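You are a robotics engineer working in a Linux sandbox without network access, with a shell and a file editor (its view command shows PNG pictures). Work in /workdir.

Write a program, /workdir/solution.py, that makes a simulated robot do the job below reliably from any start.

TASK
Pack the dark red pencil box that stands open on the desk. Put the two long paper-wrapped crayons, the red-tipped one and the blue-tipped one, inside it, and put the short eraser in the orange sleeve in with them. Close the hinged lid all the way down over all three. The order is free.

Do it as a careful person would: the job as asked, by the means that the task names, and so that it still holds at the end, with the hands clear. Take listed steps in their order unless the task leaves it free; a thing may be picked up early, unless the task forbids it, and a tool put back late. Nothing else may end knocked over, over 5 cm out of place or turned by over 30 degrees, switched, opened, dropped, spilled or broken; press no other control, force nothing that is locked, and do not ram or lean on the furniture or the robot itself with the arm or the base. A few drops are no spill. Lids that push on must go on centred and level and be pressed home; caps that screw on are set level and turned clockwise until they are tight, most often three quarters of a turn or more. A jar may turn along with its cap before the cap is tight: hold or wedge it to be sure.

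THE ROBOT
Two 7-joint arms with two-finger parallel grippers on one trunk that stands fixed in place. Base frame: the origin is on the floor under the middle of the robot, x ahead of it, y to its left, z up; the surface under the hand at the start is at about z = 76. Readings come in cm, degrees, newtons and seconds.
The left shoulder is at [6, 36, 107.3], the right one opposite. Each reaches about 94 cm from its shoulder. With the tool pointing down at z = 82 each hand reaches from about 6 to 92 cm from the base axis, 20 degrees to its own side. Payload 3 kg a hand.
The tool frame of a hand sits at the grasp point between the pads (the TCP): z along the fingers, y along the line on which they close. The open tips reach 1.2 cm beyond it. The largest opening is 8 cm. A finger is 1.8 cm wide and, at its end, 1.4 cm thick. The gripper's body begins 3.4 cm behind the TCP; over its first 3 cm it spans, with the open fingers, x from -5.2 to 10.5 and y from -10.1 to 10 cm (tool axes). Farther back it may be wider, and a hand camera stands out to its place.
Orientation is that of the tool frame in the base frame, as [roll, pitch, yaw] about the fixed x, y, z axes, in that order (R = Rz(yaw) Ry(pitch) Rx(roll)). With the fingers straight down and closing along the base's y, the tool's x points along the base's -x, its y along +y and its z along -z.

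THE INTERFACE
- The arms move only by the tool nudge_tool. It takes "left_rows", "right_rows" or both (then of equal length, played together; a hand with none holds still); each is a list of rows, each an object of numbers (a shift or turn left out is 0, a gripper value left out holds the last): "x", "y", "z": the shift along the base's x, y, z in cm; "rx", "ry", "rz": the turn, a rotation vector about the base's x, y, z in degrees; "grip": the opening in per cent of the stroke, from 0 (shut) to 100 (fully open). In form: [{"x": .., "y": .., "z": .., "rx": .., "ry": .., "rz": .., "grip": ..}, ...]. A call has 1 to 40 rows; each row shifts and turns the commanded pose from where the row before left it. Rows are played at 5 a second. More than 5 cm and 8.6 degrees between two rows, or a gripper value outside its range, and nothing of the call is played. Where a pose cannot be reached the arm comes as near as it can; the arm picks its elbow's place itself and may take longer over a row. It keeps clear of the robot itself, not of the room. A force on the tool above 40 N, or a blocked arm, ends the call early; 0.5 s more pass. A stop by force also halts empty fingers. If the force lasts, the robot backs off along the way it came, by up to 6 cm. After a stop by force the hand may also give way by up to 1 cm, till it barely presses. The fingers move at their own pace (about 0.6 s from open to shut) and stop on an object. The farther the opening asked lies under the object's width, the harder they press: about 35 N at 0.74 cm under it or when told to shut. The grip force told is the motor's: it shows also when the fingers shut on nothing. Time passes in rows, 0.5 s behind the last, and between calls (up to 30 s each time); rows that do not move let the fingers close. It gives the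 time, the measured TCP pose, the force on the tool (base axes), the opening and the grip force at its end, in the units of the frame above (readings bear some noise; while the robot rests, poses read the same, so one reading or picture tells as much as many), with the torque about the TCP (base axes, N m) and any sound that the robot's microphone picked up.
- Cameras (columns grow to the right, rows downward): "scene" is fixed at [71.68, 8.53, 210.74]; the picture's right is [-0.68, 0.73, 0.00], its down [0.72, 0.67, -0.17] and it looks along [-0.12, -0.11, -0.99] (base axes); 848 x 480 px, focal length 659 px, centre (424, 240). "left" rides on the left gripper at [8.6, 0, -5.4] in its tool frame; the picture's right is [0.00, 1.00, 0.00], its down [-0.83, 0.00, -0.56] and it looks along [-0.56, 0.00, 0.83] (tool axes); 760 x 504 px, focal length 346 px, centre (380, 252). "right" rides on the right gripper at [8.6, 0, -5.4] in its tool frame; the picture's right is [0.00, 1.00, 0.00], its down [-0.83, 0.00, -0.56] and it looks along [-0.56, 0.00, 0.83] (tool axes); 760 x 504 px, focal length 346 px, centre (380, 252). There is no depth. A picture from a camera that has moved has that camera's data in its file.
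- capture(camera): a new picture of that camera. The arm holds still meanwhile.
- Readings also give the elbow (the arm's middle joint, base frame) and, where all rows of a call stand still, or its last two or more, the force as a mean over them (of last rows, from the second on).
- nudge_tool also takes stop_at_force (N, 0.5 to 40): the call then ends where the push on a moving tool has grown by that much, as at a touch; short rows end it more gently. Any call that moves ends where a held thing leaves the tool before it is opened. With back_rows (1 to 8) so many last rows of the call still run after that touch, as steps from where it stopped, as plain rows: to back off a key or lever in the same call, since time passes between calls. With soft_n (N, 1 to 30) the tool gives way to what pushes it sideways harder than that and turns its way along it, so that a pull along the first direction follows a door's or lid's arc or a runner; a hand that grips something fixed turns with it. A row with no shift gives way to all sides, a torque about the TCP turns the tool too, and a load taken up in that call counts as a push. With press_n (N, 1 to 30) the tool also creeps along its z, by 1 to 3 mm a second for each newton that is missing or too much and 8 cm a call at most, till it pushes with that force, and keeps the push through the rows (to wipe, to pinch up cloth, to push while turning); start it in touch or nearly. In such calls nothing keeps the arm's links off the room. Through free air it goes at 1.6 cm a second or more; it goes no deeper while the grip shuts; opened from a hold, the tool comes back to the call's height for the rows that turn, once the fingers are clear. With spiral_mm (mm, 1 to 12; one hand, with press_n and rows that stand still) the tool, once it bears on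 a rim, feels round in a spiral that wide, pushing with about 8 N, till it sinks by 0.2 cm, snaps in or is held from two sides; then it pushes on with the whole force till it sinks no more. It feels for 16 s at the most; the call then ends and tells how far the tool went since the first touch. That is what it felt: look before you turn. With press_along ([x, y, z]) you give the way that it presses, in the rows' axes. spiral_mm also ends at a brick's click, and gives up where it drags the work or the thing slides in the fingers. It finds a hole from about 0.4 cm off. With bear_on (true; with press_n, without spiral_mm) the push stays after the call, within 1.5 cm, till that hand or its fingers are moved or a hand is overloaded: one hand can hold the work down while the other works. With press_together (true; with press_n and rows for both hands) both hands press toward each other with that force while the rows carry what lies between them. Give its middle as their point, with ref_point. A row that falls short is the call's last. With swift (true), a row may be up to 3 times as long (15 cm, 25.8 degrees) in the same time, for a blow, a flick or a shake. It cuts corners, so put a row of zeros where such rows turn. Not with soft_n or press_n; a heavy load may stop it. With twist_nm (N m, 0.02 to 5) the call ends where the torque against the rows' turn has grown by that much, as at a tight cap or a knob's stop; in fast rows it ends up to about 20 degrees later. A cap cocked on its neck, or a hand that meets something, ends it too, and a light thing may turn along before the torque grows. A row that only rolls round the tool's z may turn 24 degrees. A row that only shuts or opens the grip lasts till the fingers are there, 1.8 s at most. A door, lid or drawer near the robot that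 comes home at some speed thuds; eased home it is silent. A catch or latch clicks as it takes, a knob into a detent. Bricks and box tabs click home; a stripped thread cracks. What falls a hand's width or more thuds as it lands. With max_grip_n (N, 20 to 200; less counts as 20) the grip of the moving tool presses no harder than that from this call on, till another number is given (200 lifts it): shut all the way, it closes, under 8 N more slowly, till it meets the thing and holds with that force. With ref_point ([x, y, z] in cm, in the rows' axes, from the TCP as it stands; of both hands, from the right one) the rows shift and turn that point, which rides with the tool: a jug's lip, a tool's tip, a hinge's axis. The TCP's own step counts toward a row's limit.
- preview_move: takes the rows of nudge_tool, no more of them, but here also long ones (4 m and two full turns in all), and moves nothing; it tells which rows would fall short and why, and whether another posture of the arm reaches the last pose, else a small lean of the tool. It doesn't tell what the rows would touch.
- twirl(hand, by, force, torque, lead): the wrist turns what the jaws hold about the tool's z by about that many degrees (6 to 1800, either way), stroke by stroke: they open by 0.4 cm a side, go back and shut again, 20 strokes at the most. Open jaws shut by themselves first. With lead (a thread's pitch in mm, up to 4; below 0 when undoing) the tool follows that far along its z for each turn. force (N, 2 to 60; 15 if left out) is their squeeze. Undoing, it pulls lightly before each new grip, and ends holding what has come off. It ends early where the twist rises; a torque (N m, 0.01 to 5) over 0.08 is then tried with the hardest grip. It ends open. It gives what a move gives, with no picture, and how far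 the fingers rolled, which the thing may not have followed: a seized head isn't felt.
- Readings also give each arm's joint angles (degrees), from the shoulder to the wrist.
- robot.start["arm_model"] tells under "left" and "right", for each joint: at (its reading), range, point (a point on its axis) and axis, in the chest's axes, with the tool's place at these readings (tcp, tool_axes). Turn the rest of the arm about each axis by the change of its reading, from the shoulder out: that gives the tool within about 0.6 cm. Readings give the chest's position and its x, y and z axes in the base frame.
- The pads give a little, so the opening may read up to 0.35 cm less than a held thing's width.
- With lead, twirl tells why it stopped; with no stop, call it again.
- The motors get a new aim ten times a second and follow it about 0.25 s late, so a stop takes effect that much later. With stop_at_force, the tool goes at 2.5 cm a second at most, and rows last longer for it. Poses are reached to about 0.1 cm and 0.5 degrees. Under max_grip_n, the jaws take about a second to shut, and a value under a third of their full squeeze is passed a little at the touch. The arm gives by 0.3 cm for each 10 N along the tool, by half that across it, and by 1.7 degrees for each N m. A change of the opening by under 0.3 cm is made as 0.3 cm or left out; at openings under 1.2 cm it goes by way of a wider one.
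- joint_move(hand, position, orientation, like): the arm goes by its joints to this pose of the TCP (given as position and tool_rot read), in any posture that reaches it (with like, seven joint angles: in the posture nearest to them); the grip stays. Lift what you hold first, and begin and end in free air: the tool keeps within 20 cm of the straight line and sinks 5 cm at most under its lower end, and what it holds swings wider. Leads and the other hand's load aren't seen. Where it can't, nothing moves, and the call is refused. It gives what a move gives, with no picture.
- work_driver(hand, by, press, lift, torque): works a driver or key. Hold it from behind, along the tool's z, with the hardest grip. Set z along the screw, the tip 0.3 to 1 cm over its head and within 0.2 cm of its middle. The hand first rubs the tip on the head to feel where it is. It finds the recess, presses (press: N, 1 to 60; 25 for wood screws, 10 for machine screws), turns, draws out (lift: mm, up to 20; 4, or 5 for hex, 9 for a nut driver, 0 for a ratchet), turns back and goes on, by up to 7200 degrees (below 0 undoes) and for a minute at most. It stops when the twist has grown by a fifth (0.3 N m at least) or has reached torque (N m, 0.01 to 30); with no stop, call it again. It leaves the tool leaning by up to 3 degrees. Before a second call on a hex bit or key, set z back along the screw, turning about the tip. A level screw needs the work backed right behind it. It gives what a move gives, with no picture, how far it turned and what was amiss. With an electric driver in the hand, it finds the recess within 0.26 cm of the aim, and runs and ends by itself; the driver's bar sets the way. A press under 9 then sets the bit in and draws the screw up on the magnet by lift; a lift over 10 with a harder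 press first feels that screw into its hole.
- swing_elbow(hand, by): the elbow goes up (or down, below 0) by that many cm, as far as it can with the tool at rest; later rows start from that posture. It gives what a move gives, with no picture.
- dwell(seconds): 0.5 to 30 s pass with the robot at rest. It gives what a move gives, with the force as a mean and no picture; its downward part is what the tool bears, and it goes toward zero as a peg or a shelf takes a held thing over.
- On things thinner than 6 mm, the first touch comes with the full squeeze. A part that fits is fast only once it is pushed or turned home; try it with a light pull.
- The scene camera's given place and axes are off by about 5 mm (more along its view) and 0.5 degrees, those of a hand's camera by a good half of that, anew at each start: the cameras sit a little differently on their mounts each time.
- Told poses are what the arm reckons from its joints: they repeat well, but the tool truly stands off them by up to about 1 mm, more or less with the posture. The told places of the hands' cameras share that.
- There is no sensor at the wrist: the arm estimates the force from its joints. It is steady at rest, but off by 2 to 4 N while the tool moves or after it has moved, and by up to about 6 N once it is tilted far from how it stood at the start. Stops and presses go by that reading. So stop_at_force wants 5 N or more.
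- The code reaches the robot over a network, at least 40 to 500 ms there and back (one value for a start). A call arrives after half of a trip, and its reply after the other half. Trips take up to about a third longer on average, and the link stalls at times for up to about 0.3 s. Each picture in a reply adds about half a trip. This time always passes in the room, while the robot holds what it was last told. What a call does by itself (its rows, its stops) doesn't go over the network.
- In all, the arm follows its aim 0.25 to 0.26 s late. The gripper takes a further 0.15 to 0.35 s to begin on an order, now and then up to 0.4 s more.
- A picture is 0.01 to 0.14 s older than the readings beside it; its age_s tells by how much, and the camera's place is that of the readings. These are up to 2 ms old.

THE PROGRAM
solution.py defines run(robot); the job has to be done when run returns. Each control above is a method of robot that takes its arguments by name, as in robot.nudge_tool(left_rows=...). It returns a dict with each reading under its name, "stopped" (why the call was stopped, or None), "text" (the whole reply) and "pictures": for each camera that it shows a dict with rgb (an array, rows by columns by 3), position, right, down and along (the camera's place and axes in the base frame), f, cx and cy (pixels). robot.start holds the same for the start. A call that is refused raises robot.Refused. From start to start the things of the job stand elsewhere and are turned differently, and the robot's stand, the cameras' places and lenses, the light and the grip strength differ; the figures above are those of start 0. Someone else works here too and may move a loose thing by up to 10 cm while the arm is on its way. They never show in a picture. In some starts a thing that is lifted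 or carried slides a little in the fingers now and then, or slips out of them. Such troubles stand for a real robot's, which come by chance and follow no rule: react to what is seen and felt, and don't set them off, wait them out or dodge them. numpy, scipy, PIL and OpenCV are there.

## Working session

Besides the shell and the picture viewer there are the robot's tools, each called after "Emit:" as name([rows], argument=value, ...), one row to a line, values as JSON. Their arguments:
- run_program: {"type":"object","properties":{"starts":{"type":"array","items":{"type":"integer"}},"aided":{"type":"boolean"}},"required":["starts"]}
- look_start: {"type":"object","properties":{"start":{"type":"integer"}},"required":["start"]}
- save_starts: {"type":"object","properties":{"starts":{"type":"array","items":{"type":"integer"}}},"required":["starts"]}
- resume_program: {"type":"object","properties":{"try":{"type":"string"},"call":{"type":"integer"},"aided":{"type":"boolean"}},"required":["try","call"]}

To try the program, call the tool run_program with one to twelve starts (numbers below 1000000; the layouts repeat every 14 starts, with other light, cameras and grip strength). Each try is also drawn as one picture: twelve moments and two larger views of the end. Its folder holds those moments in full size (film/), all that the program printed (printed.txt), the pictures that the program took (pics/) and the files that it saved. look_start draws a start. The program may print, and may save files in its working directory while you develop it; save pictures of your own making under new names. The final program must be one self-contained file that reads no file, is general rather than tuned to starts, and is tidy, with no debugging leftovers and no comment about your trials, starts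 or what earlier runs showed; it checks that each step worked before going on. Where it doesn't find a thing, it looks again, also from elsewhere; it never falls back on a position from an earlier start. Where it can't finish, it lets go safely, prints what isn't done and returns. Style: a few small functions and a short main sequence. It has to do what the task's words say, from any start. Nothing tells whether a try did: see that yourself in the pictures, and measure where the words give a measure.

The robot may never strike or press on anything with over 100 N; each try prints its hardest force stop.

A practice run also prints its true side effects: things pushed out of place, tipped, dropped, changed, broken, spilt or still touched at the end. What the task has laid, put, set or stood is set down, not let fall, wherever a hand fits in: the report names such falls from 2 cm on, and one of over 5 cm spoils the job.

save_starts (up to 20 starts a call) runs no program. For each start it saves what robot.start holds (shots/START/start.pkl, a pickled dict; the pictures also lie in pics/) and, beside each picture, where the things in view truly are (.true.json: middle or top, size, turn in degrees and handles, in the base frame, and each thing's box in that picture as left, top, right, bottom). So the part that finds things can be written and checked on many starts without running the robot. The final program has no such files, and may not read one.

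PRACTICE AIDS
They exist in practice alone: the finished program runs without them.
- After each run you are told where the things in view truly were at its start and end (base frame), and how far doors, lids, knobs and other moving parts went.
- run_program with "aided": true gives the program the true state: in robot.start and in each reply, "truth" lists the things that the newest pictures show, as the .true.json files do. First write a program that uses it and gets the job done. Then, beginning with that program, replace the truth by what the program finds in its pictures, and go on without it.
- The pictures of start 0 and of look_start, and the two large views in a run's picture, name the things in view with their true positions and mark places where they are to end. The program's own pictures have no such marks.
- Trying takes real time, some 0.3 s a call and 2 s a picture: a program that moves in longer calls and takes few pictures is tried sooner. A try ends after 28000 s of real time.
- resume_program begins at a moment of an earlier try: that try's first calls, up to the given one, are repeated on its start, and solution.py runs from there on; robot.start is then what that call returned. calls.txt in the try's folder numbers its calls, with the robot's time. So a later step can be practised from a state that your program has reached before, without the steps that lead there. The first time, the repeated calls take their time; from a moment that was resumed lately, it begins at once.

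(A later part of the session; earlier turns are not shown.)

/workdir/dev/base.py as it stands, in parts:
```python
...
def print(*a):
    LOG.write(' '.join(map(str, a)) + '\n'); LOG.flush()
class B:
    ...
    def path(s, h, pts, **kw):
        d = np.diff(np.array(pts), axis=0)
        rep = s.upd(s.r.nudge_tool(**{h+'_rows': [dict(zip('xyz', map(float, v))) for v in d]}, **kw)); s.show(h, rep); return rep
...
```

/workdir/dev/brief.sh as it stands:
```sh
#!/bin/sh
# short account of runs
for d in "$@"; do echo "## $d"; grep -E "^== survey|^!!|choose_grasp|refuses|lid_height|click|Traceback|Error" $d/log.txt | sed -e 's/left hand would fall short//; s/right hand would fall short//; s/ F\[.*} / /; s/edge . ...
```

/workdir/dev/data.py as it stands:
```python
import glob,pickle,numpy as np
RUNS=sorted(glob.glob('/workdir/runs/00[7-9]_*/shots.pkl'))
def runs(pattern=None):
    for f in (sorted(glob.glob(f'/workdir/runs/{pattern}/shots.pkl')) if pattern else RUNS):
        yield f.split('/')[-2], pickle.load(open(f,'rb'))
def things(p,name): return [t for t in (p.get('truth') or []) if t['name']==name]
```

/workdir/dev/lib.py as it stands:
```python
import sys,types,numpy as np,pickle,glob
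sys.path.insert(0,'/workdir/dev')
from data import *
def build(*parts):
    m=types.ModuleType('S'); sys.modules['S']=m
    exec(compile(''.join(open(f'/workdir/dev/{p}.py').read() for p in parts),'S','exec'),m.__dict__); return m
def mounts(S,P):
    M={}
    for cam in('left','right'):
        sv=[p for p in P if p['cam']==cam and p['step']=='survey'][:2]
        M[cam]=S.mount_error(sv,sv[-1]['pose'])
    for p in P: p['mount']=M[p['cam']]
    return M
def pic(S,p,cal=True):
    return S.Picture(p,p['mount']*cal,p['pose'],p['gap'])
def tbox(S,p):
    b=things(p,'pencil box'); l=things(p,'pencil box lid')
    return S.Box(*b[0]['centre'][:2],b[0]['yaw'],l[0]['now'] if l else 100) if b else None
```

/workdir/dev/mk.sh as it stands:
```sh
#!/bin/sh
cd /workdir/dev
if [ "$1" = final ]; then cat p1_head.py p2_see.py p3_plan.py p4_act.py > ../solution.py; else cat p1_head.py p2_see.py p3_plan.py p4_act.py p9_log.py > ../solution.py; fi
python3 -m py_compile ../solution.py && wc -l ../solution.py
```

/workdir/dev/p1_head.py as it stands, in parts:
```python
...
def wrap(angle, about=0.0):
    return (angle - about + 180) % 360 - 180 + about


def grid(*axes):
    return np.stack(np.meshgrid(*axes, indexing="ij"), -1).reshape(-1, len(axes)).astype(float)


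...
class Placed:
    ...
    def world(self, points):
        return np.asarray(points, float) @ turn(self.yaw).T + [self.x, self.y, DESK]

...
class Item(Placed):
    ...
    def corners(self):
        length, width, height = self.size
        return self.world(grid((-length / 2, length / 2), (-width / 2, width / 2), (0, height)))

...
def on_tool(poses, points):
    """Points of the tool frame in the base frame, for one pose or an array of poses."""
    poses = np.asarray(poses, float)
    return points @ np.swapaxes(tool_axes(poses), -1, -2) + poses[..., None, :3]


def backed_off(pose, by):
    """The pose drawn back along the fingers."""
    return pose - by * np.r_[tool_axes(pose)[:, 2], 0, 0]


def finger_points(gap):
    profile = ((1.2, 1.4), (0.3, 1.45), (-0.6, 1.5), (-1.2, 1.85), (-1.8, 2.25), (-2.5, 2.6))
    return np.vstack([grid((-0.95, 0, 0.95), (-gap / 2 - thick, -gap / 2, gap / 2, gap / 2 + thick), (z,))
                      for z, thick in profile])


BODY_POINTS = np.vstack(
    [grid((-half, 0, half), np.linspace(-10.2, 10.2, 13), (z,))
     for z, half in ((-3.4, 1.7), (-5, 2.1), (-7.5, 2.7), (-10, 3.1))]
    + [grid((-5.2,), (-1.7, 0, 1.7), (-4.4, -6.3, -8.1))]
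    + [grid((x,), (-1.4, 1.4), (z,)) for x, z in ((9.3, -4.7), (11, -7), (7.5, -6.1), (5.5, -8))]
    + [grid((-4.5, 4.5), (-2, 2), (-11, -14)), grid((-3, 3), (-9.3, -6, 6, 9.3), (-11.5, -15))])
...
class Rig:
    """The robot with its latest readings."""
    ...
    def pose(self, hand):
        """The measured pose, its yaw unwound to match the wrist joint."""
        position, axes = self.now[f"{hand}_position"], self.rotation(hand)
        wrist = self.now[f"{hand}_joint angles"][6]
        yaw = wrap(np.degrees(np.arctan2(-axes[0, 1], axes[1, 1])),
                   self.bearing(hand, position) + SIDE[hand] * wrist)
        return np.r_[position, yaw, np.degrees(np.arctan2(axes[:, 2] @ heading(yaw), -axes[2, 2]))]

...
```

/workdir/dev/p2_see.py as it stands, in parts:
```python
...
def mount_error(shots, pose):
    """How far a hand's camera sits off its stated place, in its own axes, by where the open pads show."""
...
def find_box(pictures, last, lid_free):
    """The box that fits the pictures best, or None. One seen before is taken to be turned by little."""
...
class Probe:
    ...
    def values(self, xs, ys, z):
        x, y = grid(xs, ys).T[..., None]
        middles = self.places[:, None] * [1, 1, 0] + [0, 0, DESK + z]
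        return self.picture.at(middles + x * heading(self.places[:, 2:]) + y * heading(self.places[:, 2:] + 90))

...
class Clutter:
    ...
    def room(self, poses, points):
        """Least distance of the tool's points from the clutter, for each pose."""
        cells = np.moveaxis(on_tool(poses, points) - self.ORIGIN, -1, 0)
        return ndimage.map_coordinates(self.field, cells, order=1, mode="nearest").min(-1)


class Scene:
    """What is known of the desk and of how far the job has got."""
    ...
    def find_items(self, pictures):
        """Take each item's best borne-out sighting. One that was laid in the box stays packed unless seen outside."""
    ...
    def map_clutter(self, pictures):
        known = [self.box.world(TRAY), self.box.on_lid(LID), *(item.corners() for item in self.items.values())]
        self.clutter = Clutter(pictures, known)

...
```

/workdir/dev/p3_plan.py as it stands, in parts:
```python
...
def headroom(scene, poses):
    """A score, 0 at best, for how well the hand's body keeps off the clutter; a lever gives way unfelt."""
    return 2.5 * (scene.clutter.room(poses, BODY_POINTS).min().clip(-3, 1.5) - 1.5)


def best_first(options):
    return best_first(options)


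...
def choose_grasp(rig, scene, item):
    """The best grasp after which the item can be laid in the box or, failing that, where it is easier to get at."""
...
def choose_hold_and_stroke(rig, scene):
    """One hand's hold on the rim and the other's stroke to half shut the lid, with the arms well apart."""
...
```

Emit:
run_program(starts=[12,25], aided=true)

```text
start 12: the program ran to its end; ended at 35 s after 24 calls; force stops 0; side effects: none; picture: runs/012_start12/film.png
truly, at the start (base frame, cm): crayon middle [47.2, 26.8, 76.4], turned -106.0 degrees; pencil box middle [62.4, -19.2, 77.7], turned -88.0 degrees; crayon middle [61.9, 15.2, 76.4], turned -151.0 degrees; eraser middle [65.5, -42.9, 76.6], turned -101.0 degrees; pencil box lid middle [70.2, -19.0, 84.7], turned to 100.0 degrees (shut 0.0, open 100.0); hole press lever middle [76.6, -41.0, 89.5], turned to -0.0 degrees (shut 0.0, open 30.0); chipboard scrap middle [80.1, 23.9, 76.1], turned -105.0 degrees; chipboard scrap middle [73.2, -33.0, 76.1], turned -20.0 degrees; pink craft mat middle [85.8, 0.0, 76.1], turned -103.0 degrees; ink pad middle [79.0, 33.0, 76.8], turned -90.0 degrees; hole press pin middle [81.5, -41.0, 83.0], slid to -0.0 (shut 0.0, open 2.2)
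truly, at the end (base frame, cm): crayon middle [47.2, 26.8, 76.4], turned -106.0 degrees; pencil box middle [62.4, -19.2, 77.7], turned -88.0 degrees; crayon middle [61.9, 15.2, 76.4], turned -151.0 degrees; eraser middle [65.5, -42.9, 76.6], turned -101.0 degrees; pencil box lid middle [70.2, -19.0, 84.7], turned to 100.0 degrees (shut 0.0, open 100.0); hole press lever middle [76.6, -41.0, 89.5], turned to -0.0 degrees (shut 0.0, open 30.0); hole press pin middle [81.5, -41.0, 83.0], slid to -0.0 (shut 0.0, open 2.2); rubber stamp middle [75.0, 44.0, 77.4], turned -90.0 degrees; wooden plaque middle [76.5, 56.0, 76.6], turned -87.0 degrees; embosser bed middle [82.5, -62.8, 79.8], slid to 0.0 (shut 0.0, open 12.0); rubber stamp middle [80.5, 44.0, 77.4], turned -85.0 degrees; embosser roller middle [82.5, -69.0, 82.0], turned to -0.0 degrees (shut 0.0, open 360.0); hole press middle [80.2, -41.0, 81.0], turned -90.0 degrees; sanding block middle [76.0, 70.0, 77.5], turned 0.0 degrees; chipboard scrap middle [73.2, -33.0, 76.1], turned -20.0 degrees; embossing press middle [82.5, -69.0, 81.1], turned -90.0 degrees
truly, parts that move: pencil box lid turns from 0 (shut) to 100 (open) degrees: 100 at the start, 100 to 100 on the way, 100 at the end; hole press lever turns from 0 (shut) to 30 (open) degrees: -0 at the start, -0 to -0 on the way, -0 at the end; hole press pin slides from 0 (shut) to 22 (open) mm: -0 at the start, -0 to -0 on the way, -0 at the end; embosser crank turns from 0 (shut) to 720 (open) degrees: 0 at the start, 0 to 0 on the way, 0 at the end; embosser bed slides from 0 (shut) to 120 (open) mm: 0 at the start, 0 to 0 on the way, 0 at the end; embosser roller turns from 0 (shut) to 360 (open) degrees: -0 at the start, -0 to -0 on the way, -0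 at the end
CRASH   return best_first(options)
  [Previous line repeated 985 more times]
RecursionError: maximum recursion depth exceeded

start 25: the program ran to its end; ended at 39 s after 24 calls; force stops 0; side effects: none; picture: runs/012_start25/film.png
truly, at the start (base frame, cm): crayon middle [72.4, 32.3, 76.4], turned 100.0 degrees; pencil box middle [59.9, -3.6, 77.7], turned 11.0 degrees; crayon middle [52.0, 30.1, 76.4], turned 67.0 degrees; eraser middle [69.3, -42.6, 76.6], turned 127.0 degrees; pencil box lid middle [58.5, 4.1, 84.7], turned to 100.0 degrees (shut 0.0, open 100.0); hole press lever middle [81.6, -41.0, 89.5], turned to -0.0 degrees (shut 0.0, open 30.0); chipboard scrap middle [79.0, -20.1, 76.1], turned -65.0 degrees; chipboard scrap middle [78.2, -32.9, 76.1], turned -20.0 degrees; hole press pin middle [86.5, -41.0, 83.0], slid to -0.0 (shut 0.0, open 2.2); ink pad middle [84.0, 33.0, 76.8], turned -90.0 degrees; rubber stamp middle [80.0, 44.0, 77.4], turned -90.0 degrees; self-adhesive rose middle [87.0, -28.0, 76.6], turned -16.0 degrees; waxed backing card middle [88.0, -25.7, 76.0], turned -98.0 degrees; self-adhesive rose middle [89.0, -23.5, 76.6], turned -53.0 degrees; chipboard scrap middle [85.1, 23.9, 76.1], turned -105.0 degrees; hole press middle [85.3, -41.0, 81.0], turned -90.0 degrees
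truly, at the end (base frame, cm): crayon middle [72.4, 32.3, 76.4], turned 100.0 degrees; pencil box middle [59.9, -3.6, 77.7], turned 11.0 degrees; crayon middle [52.0, 30.1, 76.4], turned 67.0 degrees; eraser middle [69.3, -42.6, 76.6], turned 127.0 degrees; pencil box lid middle [58.5, 4.1, 84.7], turned to 100.0 degrees (shut 0.0, open 100.0); hole press lever middle [81.6, -41.0, 89.5], turned to -0.0 degrees (shut 0.0, open 30.0); embosser crank middle [79.3, -69.0, 87.2], turned to 0.0 degrees (shut 0.0, open 720.0); rubber stamp middle [80.0, 44.0, 77.4], turned -90.0 degrees; hole press pin middle [86.5, -41.0, 83.0], slid to -0.0 (shut 0.0, open 2.2); wooden plaque middle [81.5, 56.0, 76.6], turned -87.0 degrees; rubber stamp middle [85.5, 44.0, 77.4], turned -85.0 degrees; embosser bed middle [87.5, -62.8, 79.8], slid to 0.0 (shut 0.0, open 12.0); sanding block middle [81.0, 70.0, 77.5], turned 0.0 degrees; hole press middle [85.3, -41.0, 81.0], turned -90.0 degrees; embosser roller middle [87.5, -69.0, 82.0], turned to -0.0 degrees (shut 0.0, open 360.0); chipboard scrap middle [78.2, -32.9, 76.1], turned -20.0 degrees
truly, parts that move: pencil box lid turns from 0 (shut) to 100 (open) degrees: 100 at the start, 100 to 100 on the way, 100 at the end; hole press lever turns from 0 (shut) to 30 (open) degrees: -0 at the start, -0 to -0 on the way, -0 at the end; hole press pin slides from 0 (shut) to 22 (open) mm: -0 at the start, -0 to -0 on the way, -0 at the end; roller yoke slides from 0 (shut) to 3 (open) mm: -0 at the start, -0 to -0 on the way, -0 at the end; embosser bed slides from 0 (shut) to 120 (open) mm: 0 at the start, 0 to 0 on the way, 0 at the end; embosser roller turns from 0 (shut) to 360 (open) degrees: -0 at the start, -0 to -0 on the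 way, -0 at the end; embosser crank turns from 0 (shut) to 720 (open) degrees: 0 at the start, 0 to 0 on the way, 0 at the end; middle desk drawer slides from 0 (shut) to 320 (open) mm: 0 at the start, 0 to 0 on the way, 0 at the end
CRASH   return best_first(options)
  [Previous line repeated 985 more times]
RecursionError: maximum recursion depth exceeded
```

```bash
cd /workdir; python3 - <<'E'
s=open('dev/p3_plan.py').read()
s=s.replace('''def best_first(options):
    return best_first(options)''','''def best_first(options):
    return sorted(options, key=lambda option: -option[0])''')
open('dev/p3_plan.py','w').write(s)
E
cat > dev/off.py <<'E'
import sys,time; sys.path.insert(0,'/workdir/dev')
from lib import *
import cv2
np.set_printoptions(precision=1,suppress=True,linewidth=170)
S=build('p1_head','p2_see','p3_plan','p4_act')
class Fake:
    def __init__(s,st): s.start=st
    def preview_move(s,**k): return {'text':'ok'}
def load(run):
    P=pickle.load(open(f'/workdir/runs/{run}/shots.pkl','rb'))
    n=2*len(S.LOOKOUTS+S.FURTHER_LOOKOUTS)
    for cam in S.SIDE:
        sv=[p for p in P[:n] if p['cam']==cam]; m=S.mount_error(sv,sv[-1]['pose'])
        for p in P:
            if p['cam']==cam: p['mount']=m
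    ps=[pic(S,p) for p in P[:n+1]]
    sc=S.Scene(); sc.box=S.find_box(ps[:n],None,True); sc.find_items(ps); sc.map_clutter(ps[:n])
    rig=S.Rig(Fake(pickle.load(open(f'/workdir/shots/{int(run.split("start")[1])%14}/start.pkl','rb'))))
    return rig,sc,P
def heights(sc,res=.25):
    xs,ys=np.arange(36,95,res),np.arange(-70,70,res)
    H=np.zeros((len(xs),len(ys)))
    for z in np.arange(0.3,20,1):
        d=S.ndimage.map_coordinates(sc.clutter.field,(S.grid(xs,ys,(76+z,))-sc.clutter.ORIGIN).T,order=1).reshape(H.shape); H[d<0]=z+2
    im=cv2.applyColorMap(np.uint8(H*11.5),cv2.COLORMAP_JET); im[H==0]=255
    px=lambda p: np.int32((p[:,1::-1]-[-70,36])/res)
    for i in sc.items.values(): cv2.polylines(im,[cv2.convexHull(px(i.corners()))],1,(0,140,0),1)
    cv2.polylines(im,[cv2.convexHull(px(sc.box.world(S.TRAY)))],1,(0,0,160),1)
    return im,px
if __name__=='__main__':
    ims=[]
    for run in sys.argv[1:]:
        rig,sc,P=load(run); im,px=heights(sc)
        for t in P[0]['truth']+P[1]['truth']:
            if 'handles' in t and 'lid' not in t['name']: cv2.circle(im,tuple(px(np.array(t['handles']))[0].tolist()),5,(255,0,255),1)
        for name,it in list(sc.items.items()):
            t=time.time(); hand,hold,pose,gap=S.choose_grasp(rig,sc,it)
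            way=np.array([S.backed_off(pose,b) for b in range(0,18,2)])
            print(run,name,hand,hold.lean,round(hold.ahead,1),pose,'skew',round(S.wrap(2*(pose[3]-it.yaw))/2),'body',sc.clutter.room(way,S.BODY_POINTS).min().round(1),'fingers',sc.clutter.room(way[:2],S.finger_points(gap)).min().round(1),f'{time.time()-t:.1f}s')
            cv2.polylines(im,[cv2.convexHull(px(S.on_tool(way[0],S.BODY_POINTS[:156])))],1,(0,0,0),1)
        h=S.choose_hold_and_stroke(rig,sc); print('  lid',h[0],S.headroom(sc,h[1]).round(1),S.headroom(sc,h[3]).round(1))
        ims.append(im)
    while len(ims)%2: ims.append(0*ims[0])
    cv2.imwrite('/workdir/pics/sheet.png',np.vstack([np.hstack(ims[i:i+2]) for i in range(0,len(ims),2)]))
E
time python3 dev/off.py 012_start12 012_start25; python3 - <<'E'
import cv2,pickle,numpy as np
P=pickle.load(open('/workdir/runs/012_start12/shots.pkl','rb'))
a=cv2.imread('/workdir/pics/sheet.png'); b=np.hstack([P[1]['rgb'],P[2]['rgb']])[...,::-1]; b=cv2.resize(b,None,fx=a.shape[1]/b.shape[1],fy=a.shape[1]/b.shape[1],interpolation=cv2.INTER_AREA)
cv2.imwrite('/workdir/pics/sheet.png',np.vstack([a,b[:,:a.shape[1]]])); print([p['pose'].round() for p in P[:8]])
E
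```

```text
012_start12 red crayon left 12 1.4 [  47.6   28.    77.5 -106.1   12. ] skew 0 body 5.0 fingers 5.0 4.1s
012_start12 eraser right 22 0.0 [ 65.4 -42.9  77.6  82.3  22. ] skew 0 body 1.9 fingers 6.4 2.5s
012_start12 blue crayon left 12 1.4 [  63.3   15.8   77.5 -151.1   12. ] skew 0 body 2.1 fingers 11.7 3.6s
  lid left 0.0 -2.3
012_start25 eraser right 22 0.5 [ 69.2 -42.5  77.6 -52.6  22. ] skew 0 body 1.5 fingers 5.6 2.4s
012_start25 blue crayon left 12 1.4 [51.5 28.7 77.5 67.4 12. ] skew 0 body 5.0 fingers 4.8 2.3s
012_start25 red crayon left 22 0.7 [ 72.5  33.1  77.6 -51.1  22. ] skew 30 body 0.1 fingers 0.9 1.9s
  lid right 0.0 0.0
[array([  74.,   50.,  110., -180.,  -20.]), array([ 74., -50., 110., 180., -20.]), array([  74.,   34.,  110., -180.,  -20.]), array([ 74., -34., 110., 180., -20.]), array([  72.,   17.,  110., -180.,  -20.]), array([ 72., -17., 110., 180., -20.]), array([ 50.,  34., 110.,   0., -20.]), array([ 50., -34., 110.,  -0., -20.])]
real	0m51.708s
user	0m50.897s
sys	0m0.641s
```

View /workdir/pics/sheet.png

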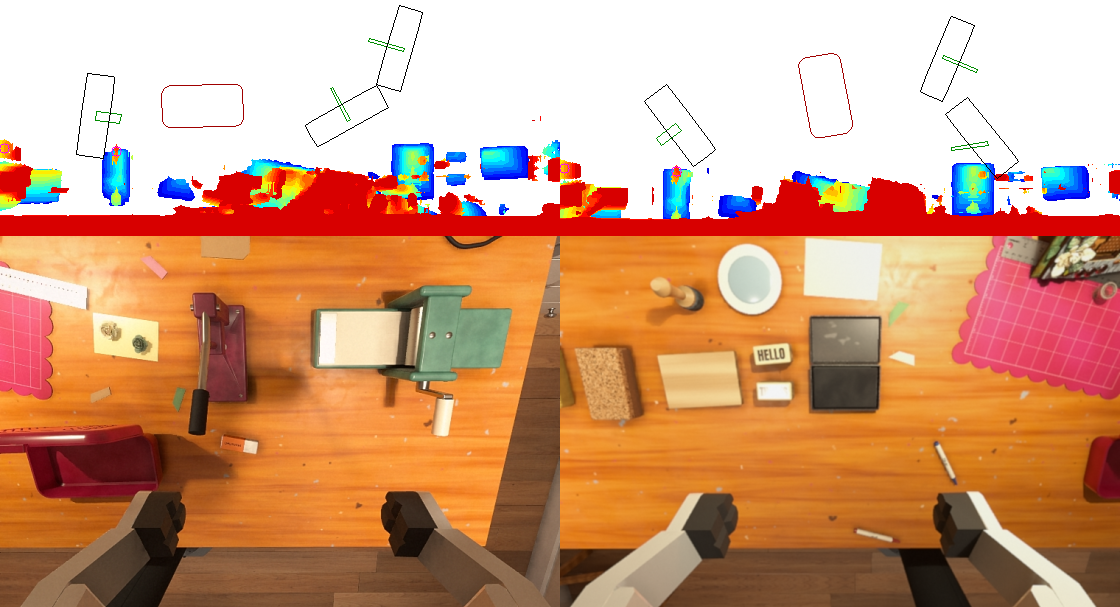

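```bash
cd /workdir; dev/mk.sh
```

```text
1089 ../solution.py
```

Emit:
run_program(starts=[12,25,21,22,23,24], aided=true)

```text
start 12: the program ran to its end; ended at 355 s after 179 calls; force stops 0; side effects: none; picture: runs/013_start12/film.png
truly, at the start (base frame, cm): crayon middle [47.2, 26.8, 76.4], turned -106.0 degrees; pencil box middle [62.4, -19.2, 77.7], turned -88.0 degrees; crayon middle [61.9, 15.2, 76.4], turned -151.0 degrees; eraser middle [65.5, -42.9, 76.6], turned -101.0 degrees; pencil box lid middle [70.2, -19.0, 84.7], turned to 100.0 degrees (shut 0.0, open 100.0); hole press lever middle [76.6, -41.0, 89.5], turned to -0.0 degrees (shut 0.0, open 30.0); chipboard scrap middle [80.1, 23.9, 76.1], turned -105.0 degrees; chipboard scrap middle [73.2, -33.0, 76.1], turned -20.0 degrees; pink craft mat middle [85.8, 0.0, 76.1], turned -103.0 degrees; ink pad middle [79.0, 33.0, 76.8], turned -90.0 degrees; hole press pin middle [81.5, -41.0, 83.0], slid to -0.0 (shut 0.0, open 2.2)
truly, at the end (base frame, cm): pencil box middle [62.5, -19.4, 77.7], turned -89.0 degrees; pencil box lid middle [62.5, -19.4, 80.6], turned to -0.0 degrees (shut 0.0, open 100.0); hole press lever middle [76.6, -41.0, 89.5], turned to -0.0 degrees (shut 0.0, open 30.0); hole press pin middle [81.5, -41.0, 83.0], slid to -0.0 (shut 0.0, open 2.2); rubber stamp middle [75.0, 44.0, 77.4], turned -90.0 degrees; wooden plaque middle [76.5, 56.0, 76.6], turned -87.0 degrees; embosser bed middle [82.5, -62.8, 79.8], slid to 0.0 (shut 0.0, open 12.0); rubber stamp middle [80.5, 44.0, 77.4], turned -85.0 degrees; embosser roller middle [82.5, -69.0, 82.0], turned to -0.0 degrees (shut 0.0, open 360.0); hole press middle [80.2, -41.0,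 81.0], turned -90.0 degrees; sanding block middle [76.0, 70.0, 77.5], turned 0.0 degrees; chipboard scrap middle [73.2, -33.0, 76.1], turned -20.0 degrees; embossing press middle [82.5, -69.0, 81.1], turned -90.0 degrees; ink pad middle [79.0, 33.0, 76.8], turned -90.0 degrees; paint dauber middle [88.5, 56.0, 80.1], turned -90.0 degrees; right desk drawer middle [63.1, -55.0, 65.3], slid to 0.0 (shut 0.0, open 32.0)
truly, parts that move: pencil box lid turns from 0 (shut) to 100 (open) degrees: 100 at the start, -0 to 100 on the way, -0 at the end; hole press lever turns from 0 (shut) to 30 (open) degrees: -0 at the start, -0 to -0 on the way, -0 at the end; hole press pin slides from 0 (shut) to 22 (open) mm: -0 at the start, -0 to -0 on the way, -0 at the end; embosser crank turns from 0 (shut) to 720 (open) degrees: 0 at the start, 0 to 0 on the way, 0 at the end; embosser bed slides from 0 (shut) to 120 (open) mm: 0 at the start, 0 to 0 on the way, 0 at the end; embosser roller turns from 0 (shut) to 360 (open) degrees: -0 at the start, -0 to -0 on the way, -0 at the end; middle desk drawer slides from 0 (shut) to 320 (open) mm: 0 at the start, 0 to 0 on the way, 0 at the end; right desk drawer slides from 0 (shut) to 320 (open) mm: 0 at the start, 0 to 0 on the way, 0 at the end
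Done: both crayons and the eraser are in the box, and its lid is shut.

start 25: the program ran to its end; ended at 388 s after 180 calls; force stops 0; side effects: none; picture: runs/013_start25/film.png
truly, at the start (base frame, cm): crayon middle [72.4, 32.3, 76.4], turned 100.0 degrees; pencil box middle [59.9, -3.6, 77.7], turned 11.0 degrees; crayon middle [52.0, 30.1, 76.4], turned 67.0 degrees; eraser middle [69.3, -42.6, 76.6], turned 127.0 degrees; pencil box lid middle [58.5, 4.1, 84.7], turned to 100.0 degrees (shut 0.0, open 100.0); hole press lever middle [81.6, -41.0, 89.5], turned to -0.0 degrees (shut 0.0, open 30.0); chipboard scrap middle [79.0, -20.1, 76.1], turned -65.0 degrees; chipboard scrap middle [78.2, -32.9, 76.1], turned -20.0 degrees; hole press pin middle [86.5, -41.0, 83.0], slid to -0.0 (shut 0.0, open 2.2); ink pad middle [84.0, 33.0, 76.8], turned -90.0 degrees; rubber stamp middle [80.0, 44.0, 77.4], turned -90.0 degrees; self-adhesive rose middle [87.0, -28.0, 76.6], turned -16.0 degrees; waxed backing card middle [88.0, -25.7, 76.0], turned -98.0 degrees; self-adhesive rose middle [89.0, -23.5, 76.6], turned -53.0 degrees; chipboard scrap middle [85.1, 23.9, 76.1], turned -105.0 degrees; hole press middle [85.3, -41.0, 81.0], turned -90.0 degrees
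truly, at the end (base frame, cm): pencil box middle [60.0, -3.6, 77.7], turned 11.0 degrees; pencil box lid middle [60.0, -3.6, 80.6], turned to -0.0 degrees (shut 0.0, open 100.0); hole press lever middle [81.6, -41.0, 89.5], turned to -0.0 degrees (shut 0.0, open 30.0); embosser crank middle [79.3, -69.0, 87.2], turned to 0.0 degrees (shut 0.0, open 720.0); rubber stamp middle [80.0, 44.0, 77.4], turned -90.0 degrees; hole press pin middle [86.5, -41.0, 83.0], slid to -0.0 (shut 0.0, open 2.2); wooden plaque middle [81.5, 56.0, 76.6], turned -87.0 degrees; rubber stamp middle [85.5, 44.0, 77.4], turned -85.0 degrees; embosser bed middle [87.5, -62.8, 79.8], slid to 0.0 (shut 0.0, open 12.0); sanding block middle [81.0, 70.0, 77.5], turned 0.0 degrees; hole press middle [85.3, -41.0, 81.0], turned -90.0 degrees; embosser roller middle [87.5, -69.0, 82.0], turned to -0.0 degrees (shut 0.0, open 360.0); chipboard scrap middle [78.2, -32.9, 76.1], turned -20.0 degrees; ink pad middle [84.0, 33.0, 76.8], turned -90.0 degrees; embossing press middle [87.5, -69.0, 81.1], turned -90.0 degrees
truly, parts that move: pencil box lid turns from 0 (shut) to 100 (open) degrees: 100 at the start, -0 to 100 on the way, -0 at the end; hole press lever turns from 0 (shut) to 30 (open) degrees: -0 at the start, -0 to -0 on the way, -0 at the end; hole press pin slides from 0 (shut) to 22 (open) mm: -0 at the start, -0 to -0 on the way, -0 at the end; roller yoke slides from 0 (shut) to 3 (open) mm: -0 at the start, -0 to -0 on the way, -0 at the end; embosser bed slides from 0 (shut) to 120 (open) mm: 0 at the start, 0 to 0 on the way, 0 at the end; embosser roller turns from 0 (shut) to 360 (open) degrees: -0 at the start, -0 to -0 on the way, -0 at the end; embosser crank turns from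 0 (shut) to 720 (open) degrees: 0 at the start, 0 to 0 on the way, 0 at the end; middle desk drawer slides from 0 (shut) to 320 (open) mm: 0 at the start, 0 to 0 on the way, 0 at the end
Done: both crayons and the eraser are in the box, and its lid is shut.

start 21: the program ran to its end; ended at 380 s after 192 calls; force stops 0; side effects: none; picture: runs/013_start21/film.png
truly, at the start (base frame, cm): crayon middle [67.5, 19.5, 76.4], turned -66.0 degrees; pencil box middle [60.8, -4.3, 77.7], turned -8.0 degrees; crayon middle [63.5, 32.7, 76.4], turned 79.0 degrees; eraser middle [54.3, -34.8, 76.6], turned 97.0 degrees; pencil box lid middle [61.9, 3.4, 84.7], turned to 100.0 degrees (shut 0.0, open 100.0); hole press lever middle [81.6, -41.0, 89.5], turned to -0.0 degrees (shut 0.0, open 30.0); chipboard scrap middle [79.0, -20.1, 76.1], turned -65.0 degrees; chipboard scrap middle [78.2, -32.9, 76.1], turned -20.0 degrees; ink pad middle [84.0, 33.0, 76.8], turned -90.0 degrees; chipboard scrap middle [85.1, 23.9, 76.1], turned -105.0 degrees
truly, at the end (base frame, cm): pencil box middle [60.9, -4.3, 77.7], turned -8.0 degrees; pencil box lid middle [60.9, -4.3, 80.6], turned to -0.0 degrees (shut 0.0, open 100.0); hole press lever middle [81.6, -41.0, 89.5], turned to -0.0 degrees (shut 0.0, open 30.0); rubber stamp middle [80.0, 44.0, 77.4], turned -90.0 degrees; hole press pin middle [86.5, -41.0, 83.0], slid to -0.0 (shut 0.0, open 2.2); wooden plaque middle [81.5, 56.0, 76.6], turned -87.0 degrees; rubber stamp middle [85.5, 44.0, 77.4], turned -85.0 degrees; embosser bed middle [87.5, -62.8, 79.8], slid to 0.0 (shut 0.0, open 12.0); sanding block middle [81.0, 70.0, 77.5], turned 0.0 degrees; hole press middle [85.3, -41.0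, 81.0], turned -90.0 degrees; embosser roller middle [87.5, -69.0, 82.0], turned to -0.0 degrees (shut 0.0, open 360.0); chipboard scrap middle [78.2, -32.9, 76.1], turned -20.0 degrees; ink pad middle [84.0, 33.0, 76.8], turned -90.0 degrees
truly, parts that move: pencil box lid turns from 0 (shut) to 100 (open) degrees: 100 at the start, -0 to 100 on the way, -0 at the end; hole press lever turns from 0 (shut) to 30 (open) degrees: -0 at the start, -0 to -0 on the way, -0 at the end; embosser crank turns from 0 (shut) to 720 (open) degrees: 0 at the start, 0 to 0 on the way, 0 at the end; roller yoke slides from 0 (shut) to 3 (open) mm: -0 at the start, -0 to -0 on the way, -0 at the end; embosser bed slides from 0 (shut) to 120 (open) mm: 0 at the start, 0 to 0 on the way, 0 at the end; embosser roller turns from 0 (shut) to 360 (open) degrees: -0 at the start, -0 to -0 on the way, -0 at the end; hole press pin slides from 0 (shut) to 22 (open) mm: -0 at the start, -0 to -0 on the way, -0 at the end; middle desk drawer slides from 0 (shut) to 320 (open) mm: 0 at the start, 0 to 0 on the way, 0 at the end
Setback: the red crayon is no longer where it was
Setback: the left hand did not get where it was sent (stopped in row 3 (left hand): the held thing left the tool; the commanded pose is now the measured one)
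Done: both crayons and the eraser are in the box, and its lid is shut.

start 22: the program ran to its end; ended at 336 s after 181 calls; force stops 0; side effects: none; picture: runs/013_start22/film.png
truly, at the start (base frame, cm): crayon middle [54.4, 44.6, 76.4], turned 56.0 degrees; pencil box middle [59.6, 6.8, 77.7], turned 179.0 degrees; crayon middle [49.1, 23.8, 76.4], turned 117.0 degrees; eraser middle [64.2, -33.4, 76.6], turned -143.0 degrees; pencil box lid middle [59.4, -1.0, 84.7], turned to 100.0 degrees (shut 0.0, open 100.0); hole press lever middle [76.6, -36.0, 89.5], turned to -0.0 degrees (shut 0.0, open 30.0); chipboard scrap middle [74.0, -15.1, 76.1], turned -65.0 degrees; ink pad middle [79.0, 38.0, 76.8], turned -90.0 degrees; chipboard scrap middle [80.1, 28.9, 76.1], turned -105.0 degrees; chipboard scrap middle [73.2, -28.0, 76.1], turned -20.0 degrees; self-adhesive rose middle [84.0, -18.5, 76.6], turned -53.0 degrees; self-adhesive rose middle [82.0, -23.0, 76.6], turned -16.0 degrees; rubber stamp middle [75.0, 49.0, 77.4], turned -90.0 degrees; hole press pin middle [81.5, -36.0, 83.0], slid to -0.0 (shut 0.0, open 2.2); waxed backing card middle [83.0, -20.8, 76.0], turned -98.0 degrees; sequin pot lid middle [89.3, 0.1, 77.8], turned -90.0 degrees
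truly, at the end (base frame, cm): pencil box middle [59.7, 6.7, 77.7], turned 179.0 degrees; pencil box lid middle [59.7, 6.7, 80.6], turned to -0.0 degrees (shut 0.0, open 100.0); embosser crank middle [74.3, -64.0, 87.2], turned to 0.0 degrees (shut 0.0, open 720.0); hole press lever middle [76.6, -36.0, 89.5], turned to -0.0 degrees (shut 0.0, open 30.0); rubber stamp middle [75.0, 49.0, 77.4], turned -90.0 degrees; embosser roller middle [82.5, -64.0, 82.0], turned to -0.0 degrees (shut 0.0, open 360.0); hole press pin middle [81.5, -36.0, 83.0], slid to -0.0 (shut 0.0, open 2.2); embosser bed middle [82.5, -57.8, 79.8], slid to 0.0 (shut 0.0, open 12.0); wooden plaque middle [76.5, 61.0, 76.6], turned -87.0 degrees; rubber stamp middle [80.5, 49.0, 77.4], turned -85.0 degrees; ink pad middle [79.0, 38.0, 76.8], turned -90.0 degrees; embossing press middle [82.5, -64.0, 81.1], turned -90.0 degrees; hole press middle [80.2, -36.0, 81.0], turned -90.0 degrees; sanding block middle [76.0, 75.0, 77.5], turned 0.0 degrees; paint dauber middle [88.5, 61.0, 80.1], turned -90.0 degrees; chipboard scrap middle [73.2, -28.0, 76.1], turned -20.0 degrees
truly, parts that move: pencil box lid turns from 0 (shut) to 100 (open) degrees: 100 at the start, -0 to 100 on the way, -0 at the end; hole press lever turns from 0 (shut) to 30 (open) degrees: -0 at the start, -0 to -0 on the way, -0 at the end; hole press pin slides from 0 (shut) to 22 (open) mm: -0 at the start, -0 to -0 on the way, -0 at the end; embosser crank turns from 0 (shut) to 720 (open) degrees: 0 at the start, 0 to 0 on the way, 0 at the end; embosser bed slides from 0 (shut) to 120 (open) mm: 0 at the start, 0 to 0 on the way, 0 at the end; embosser roller turns from 0 (shut) to 360 (open) degrees: -0 at the start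, -0 to -0 on the way, -0 at the end; left desk drawer slides from 0 (shut) to 320 (open) mm: 0 at the start, 0 to 0 on the way, 0 at the end; middle desk drawer slides from 0 (shut) to 320 (open) mm: 0 at the start, 0 to 0 on the way, 0 at the end
Done: both crayons and the eraser are in the box, and its lid is shut.

start 23: the program ran to its end; ended at 412 s after 207 calls; force stops 0; side effects: none; picture: runs/013_start23/film.png
truly, at the start (base frame, cm): crayon middle [56.4, 2.2, 76.4], turned 18.0 degrees; pencil box middle [61.4, -15.4, 77.7], turned 168.0 degrees; crayon middle [57.2, 18.5, 76.4], turned -165.0 degrees; eraser middle [59.4, -39.0, 76.6], turned -71.0 degrees; pencil box lid middle [59.8, -23.0, 84.7], turned to 100.0 degrees (shut 0.0, open 100.0); chipboard scrap middle [85.1, 18.9, 76.1], turned -105.0 degrees; ink pad middle [84.0, 28.0, 76.8], turned -90.0 degrees; hole press lever middle [81.6, -46.0, 89.5], turned to -0.0 degrees (shut 0.0, open 30.0); rubber stamp middle [80.0, 39.0, 77.4], turned -90.0 degrees; chipboard scrap middle [91.6, 20.3, 76.1], turned -40.0 degrees
truly, at the end (base frame, cm): pencil box middle [61.6, -15.4, 77.7], turned 169.0 degrees; pencil box lid middle [61.6, -15.4, 80.6], turned to -0.0 degrees (shut 0.0, open 100.0); hole press lever middle [81.6, -46.0, 89.5], turned to -0.0 degrees (shut 0.0, open 30.0); embosser crank middle [79.3, -74.0, 87.2], turned to 0.0 degrees (shut 0.0, open 720.0); hole press pin middle [86.5, -46.0, 83.0], slid to -0.0 (shut 0.0, open 2.2); wooden plaque middle [81.5, 51.0, 76.6], turned -87.0 degrees; rubber stamp middle [80.0, 39.0, 77.4], turned -90.0 degrees; sanding block middle [81.0, 65.0, 77.5], turned 0.0 degrees; chipboard scrap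 middle [78.2, -38.0, 76.1], turned -20.0 degrees; hole press middle [85.2, -46.0, 81.0], turned -90.0 degrees; rubber stamp middle [85.5, 39.0, 77.4], turned -85.0 degrees; embosser bed middle [87.5, -67.8, 79.8], slid to 0.0 (shut 0.0, open 12.0)
truly, parts that move: pencil box lid turns from 0 (shut) to 100 (open) degrees: 100 at the start, -0 to 100 on the way, -0 at the end; hole press lever turns from 0 (shut) to 30 (open) degrees: -0 at the start, -0 to -0 on the way, -0 at the end; hole press pin slides from 0 (shut) to 22 (open) mm: -0 at the start, -0 to -0 on the way, -0 at the end; embosser crank turns from 0 (shut) to 720 (open) degrees: 0 at the start, 0 to 0 on the way, 0 at the end; embosser bed slides from 0 (shut) to 120 (open) mm: 0 at the start, 0 to 0 on the way, 0 at the end; embosser roller turns from 0 (shut) to 360 (open) degrees: -0 at the start, -0 to -0 on the way, -0 at the end; middle desk drawer slides from 0 (shut) to 320 (open) mm: 0 at the start, 0 to 0 on the way, 0 at the end; left desk drawer slides from 0 (shut) to 320 (open) mm: 0 at the start, 0 to 0 on the way, 0 at the end
Setback: the left hand did not get where it was sent (stopped in row 3 (left hand): the held thing left the tool; the commanded pose is now the measured one)
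Done: both crayons and the eraser are in the box, and its lid is shut.

start 24: the program ran to its end; ended at 393 s after 179 calls; force stops 0; side effects: none; picture: runs/013_start24/film.png
truly, at the start (base frame, cm): crayon middle [56.8, 34.8, 76.4], turned 98.0 degrees; pencil box middle [51.3, 13.7, 77.7], turned 107.0 degrees; crayon middle [45.7, 30.6, 76.4], turned -165.0 degrees; eraser middle [43.2, -9.5, 76.6], turned 58.0 degrees; pencil box lid middle [43.8, 11.5, 84.7], turned to 100.0 degrees (shut 0.0, open 100.0); rubber stamp middle [70.0, 44.0, 77.4], turned -90.0 degrees; ink pad middle [74.0, 33.0, 76.8], turned -90.0 degrees; rubber stamp middle [75.5, 44.0, 77.4], turned -85.0 degrees; wooden plaque middle [71.5, 56.0, 76.6], turned -87.0 degrees; chipboard scrap middle [75.1, 23.9, 76.1], turned -105.0 degrees; chipboard scrap middle [69.0, -20.1, 76.1], turned -65.0 degrees; pink craft mat middle [80.8, 0.0, 76.1], turned -103.0 degrees; sequin pot lid middle [84.3, -4.8, 77.8], turned -90.0 degrees; hole press lever middle [71.6, -41.0, 89.5], turned to -0.0 degrees (shut 0.0, open 30.0); decorated letter frame middle [92.2, -0.3, 83.0], turned -84.0 degrees; chipboard scrap middle [81.6, 25.3, 76.1], turned -40.0 degrees
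truly, at the end (base frame, cm): pencil box middle [51.3, 13.7, 77.7], turned 107.0 degrees; pencil box lid middle [51.3, 13.7, 80.6], turned to -0.0 degrees (shut 0.0, open 100.0); hole press lever middle [71.6, -41.0, 89.5], turned to -0.0 degrees (shut 0.0, open 30.0); embosser crank middle [69.3, -69.0, 87.2], turned to 0.0 degrees (shut 0.0, open 720.0); hole press pin middle [76.5, -41.0, 83.0], slid to -0.0 (shut 0.0, open 2.2); rubber stamp middle [70.0, 44.0, 77.4], turned -90.0 degrees; wooden plaque middle [71.5, 56.0, 76.6], turned -87.0 degrees; embosser bed middle [77.5, -62.8, 79.8], slid to 0.0 (shut 0.0, open 12.0); rubber stamp middle [75.5, 44.0, 77.4], turned -85.0 degrees; embosser roller middle [77.5, -69.0, 82.0], turned to -0.0 degrees (shut 0.0, open 360.0); hole press middle [75.3, -41.0, 81.0], turned -90.0 degrees; sanding block middle [71.0, 70.0, 77.5], turned 0.0 degrees; paint dauber middle [83.5, 56.0, 80.1], turned -90.0 degrees; embossing press middle [77.5, -69.0, 81.1], turned -90.0 degrees; chipboard scrap middle [68.2, -32.9, 76.1], turned -20.0 degrees; ink pad middle [74.0, 33.0, 76.8], turned -90.0 degrees
truly, parts that move: pencil box lid turns from 0 (shut) to 100 (open) degrees: 100 at the start, -0 to 100 on the way, -0 at the end; hole press lever turns from 0 (shut) to 30 (open) degrees: -0 at the start, -0 to -0 on the way, -0 at the end; hole press pin slides from 0 (shut) to 22 (open) mm: -0 at the start, -0 to -0 on the way, -0 at the end; embosser bed slides from 0 (shut) to 120 (open) mm: 0 at the start, 0 to 0 on the way, 0 at the end; glue gun switch slides from 0 (shut) to 8 (open) mm: 0 at the start, 0 to 0 on the way, 0 at the end; embosser crank turns from 0 (shut) to 720 (open) degrees: 0 at the start,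 0 to 0 on the way, 0 at the end; embosser roller turns from 0 (shut) to 360 (open) degrees: -0 at the start, -0 to -0 on the way, -0 at the end; middle desk drawer slides from 0 (shut) to 320 (open) mm: 0 at the start, 0 to 0 on the way, 0 at the end
Done: both crayons and the eraser are in the box, and its lid is shut.
```

```bash
cd /workdir; W=135 dev/brief.sh runs/013_start21 runs/013_start23 | grep -v -E "lid_height|click"; grep -h -c "refuses" runs/013_*/log.txt; grep -h -E "lid_height" runs/01[13]_*/log.txt | awk '{printf "%s ", $2}'; echo; grep -h -B1 "held thing left" runs/013_*/log.txt | cut -c1-120
```

```text
## runs/013_start21
== survey pics 0-14 box(60.6,-4.2,-8,lid 100) era(54.3,-34.9,98) red(67.6,19.5,-66) blu(63.6,32.6,79) packed [] 
   choose_grasp left hold(12,1.4) [67.1, 20.8, 77.5, -66.1, 12.0] 2.60 1.6s
!! pick Setback('the red crayon is no longer where it was')
== survey pics 17-23 box(60.7,-4.1,-8,lid 100) era(54.3,-34.8,98) red(63.0,12.3,-64) blu(63.4,32.6,79) packed [] 
   choose_grasp left hold(22,0.7) [62.7, 13.0, 77.6, -64.5, 22.0] 2.60 2.6s
== survey pics 29-35 box(60.7,-4.2,-8,lid 100) era(54.2,-34.9,97) blu(63.5,32.6,78) red(56.4,-4.2,42) packed ['red'] 
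   choose_grasp left hold(12,1.4) [63.3, 31.3, 77.5, 78.5, 12.0] 2.60 1.6s
== survey pics 39-45 box(60.8,-4.1,-8,lid 100) era(54.3,-34.8,98) blu(66.4,-4.8,50) red(55.5,-4.5,-138) packed ['blu', 'red'] 
   choose_grasp right hold(0,0.0) [54.3, -34.8, 77.3, 97.5, 0.0] 4.00 1.8s
== survey pics 51-57 box(60.8,-4.2,-8,lid 100) red(56.5,-3.8,42) blu(66.2,-4.6,51) era(61.1,-4.5,90) packed ['blu', 'era', 'red'] 
== survey pics 59-64 box(60.9,-4.2,-8,lid 52) red(56.5,-3.8,42) blu(66.2,-4.6,51) era(61.1,-4.5,90) packed ['blu', 'era', 'red'] 
== survey pics 66-71 box(61.0,-4.2,-8,lid 0) red(56.5,-3.8,42) blu(66.2,-4.6,51) era(61.1,-4.5,90) packed ['blu', 'era', 'red'] 
## runs/013_start23
== survey pics 0-14 box(61.3,-15.6,168,lid 100) era(59.4,-39.1,-71) red(56.4,1.8,18) blu(57.3,18.1,-165) packed [] 
   choose_grasp left hold(22,0.7) [57.1, 2.0, 77.6, -161.9, 22.0] 2.60 3.3s
== survey pics 20-26 box(61.3,-15.7,168,lid 100) era(59.5,-38.9,-73) red(56.8,-14.9,118) blu(57.0,18.6,-165) packed ['red'] 
   choose_grasp left hold(22,0.7) [57.7, 18.7, 77.6, -164.9, 22.0] 2.60 2.7s
!! carry Setback('the left hand did not get where it was sent (stopped in row 3 (left hand): the held thing left the tool; the commande
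== survey pics 30-36 box(61.3,-15.8,168,lid 100) era(59.4,-39.1,-71) red(56.8,-15.0,118) blu(60.9,16.2,-163) packed ['red'] 
   choose_grasp left hold(22,0.7) [61.6, 16.4, 77.6, -163.3, 22.0] 2.60 3.1s
== survey pics 42-48 box(61.4,-15.7,168,lid 100) blu(66.9,-16.5,-69) era(59.4,-39.1,-71) red(56.9,-14.9,118) packed ['blu', 'red'] 
   choose_grasp right hold(12,0.0) [59.4, -39.1, 77.5, 109.0, 12.0] 4.00 1.7s
== survey pics 54-60 box(61.3,-15.8,168,lid 100) blu(66.9,-16.7,-69) red(56.7,-15.0,118) era(62.0,-15.7,101) packed ['blu', 'era', 'red
== survey pics 62-67 box(61.5,-15.7,169,lid 54) blu(66.9,-16.7,-69) red(56.7,-15.0,118) era(62.0,-15.7,101) packed ['blu', 'era', 'red'
== survey pics 69-74 box(61.5,-15.8,169,lid 0) blu(66.9,-16.7,-69) red(56.7,-15.0,118) era(62.0,-15.7,101) packed ['blu', 'era', 'red']
0
0
0
0
0
0
0.22 -0.16 0.26 -0.14 0.23 -0.16 0.28 -0.17 0.21 -0.16 0.21 -0.19 0.10 -0.17 0.27 -0.16 0.21 -0.17 0.25 -0.12 
188.0 l [65.25, -5.97, 94.19, 50.1, 11.9] F[-0.4, -1.5, -0.7] g0.68   
189.0 l [65.26, -5.97, 92.77, 50.12, 11.9] F[-0.5, -0.2, 0.9] g0.0 {'stop_at_force': 8} STOP stopped in row 3 (left hand
--
145.3 l [60.97, 19.66, 86.05, -165.04, 22.0] F[-0.6, -1.0, -1.0] g0.68   
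146.3 l [61.84, 13.72, 86.0, -149.1, 22.0] F[-1.0, 0.0, -0.4] g0.0  STOP stopped in row 3 (left hand): the held thing le
!! carry Setback('the left hand did not get where it was sent (stopped in row 3 (left hand): the held thing left the too
```

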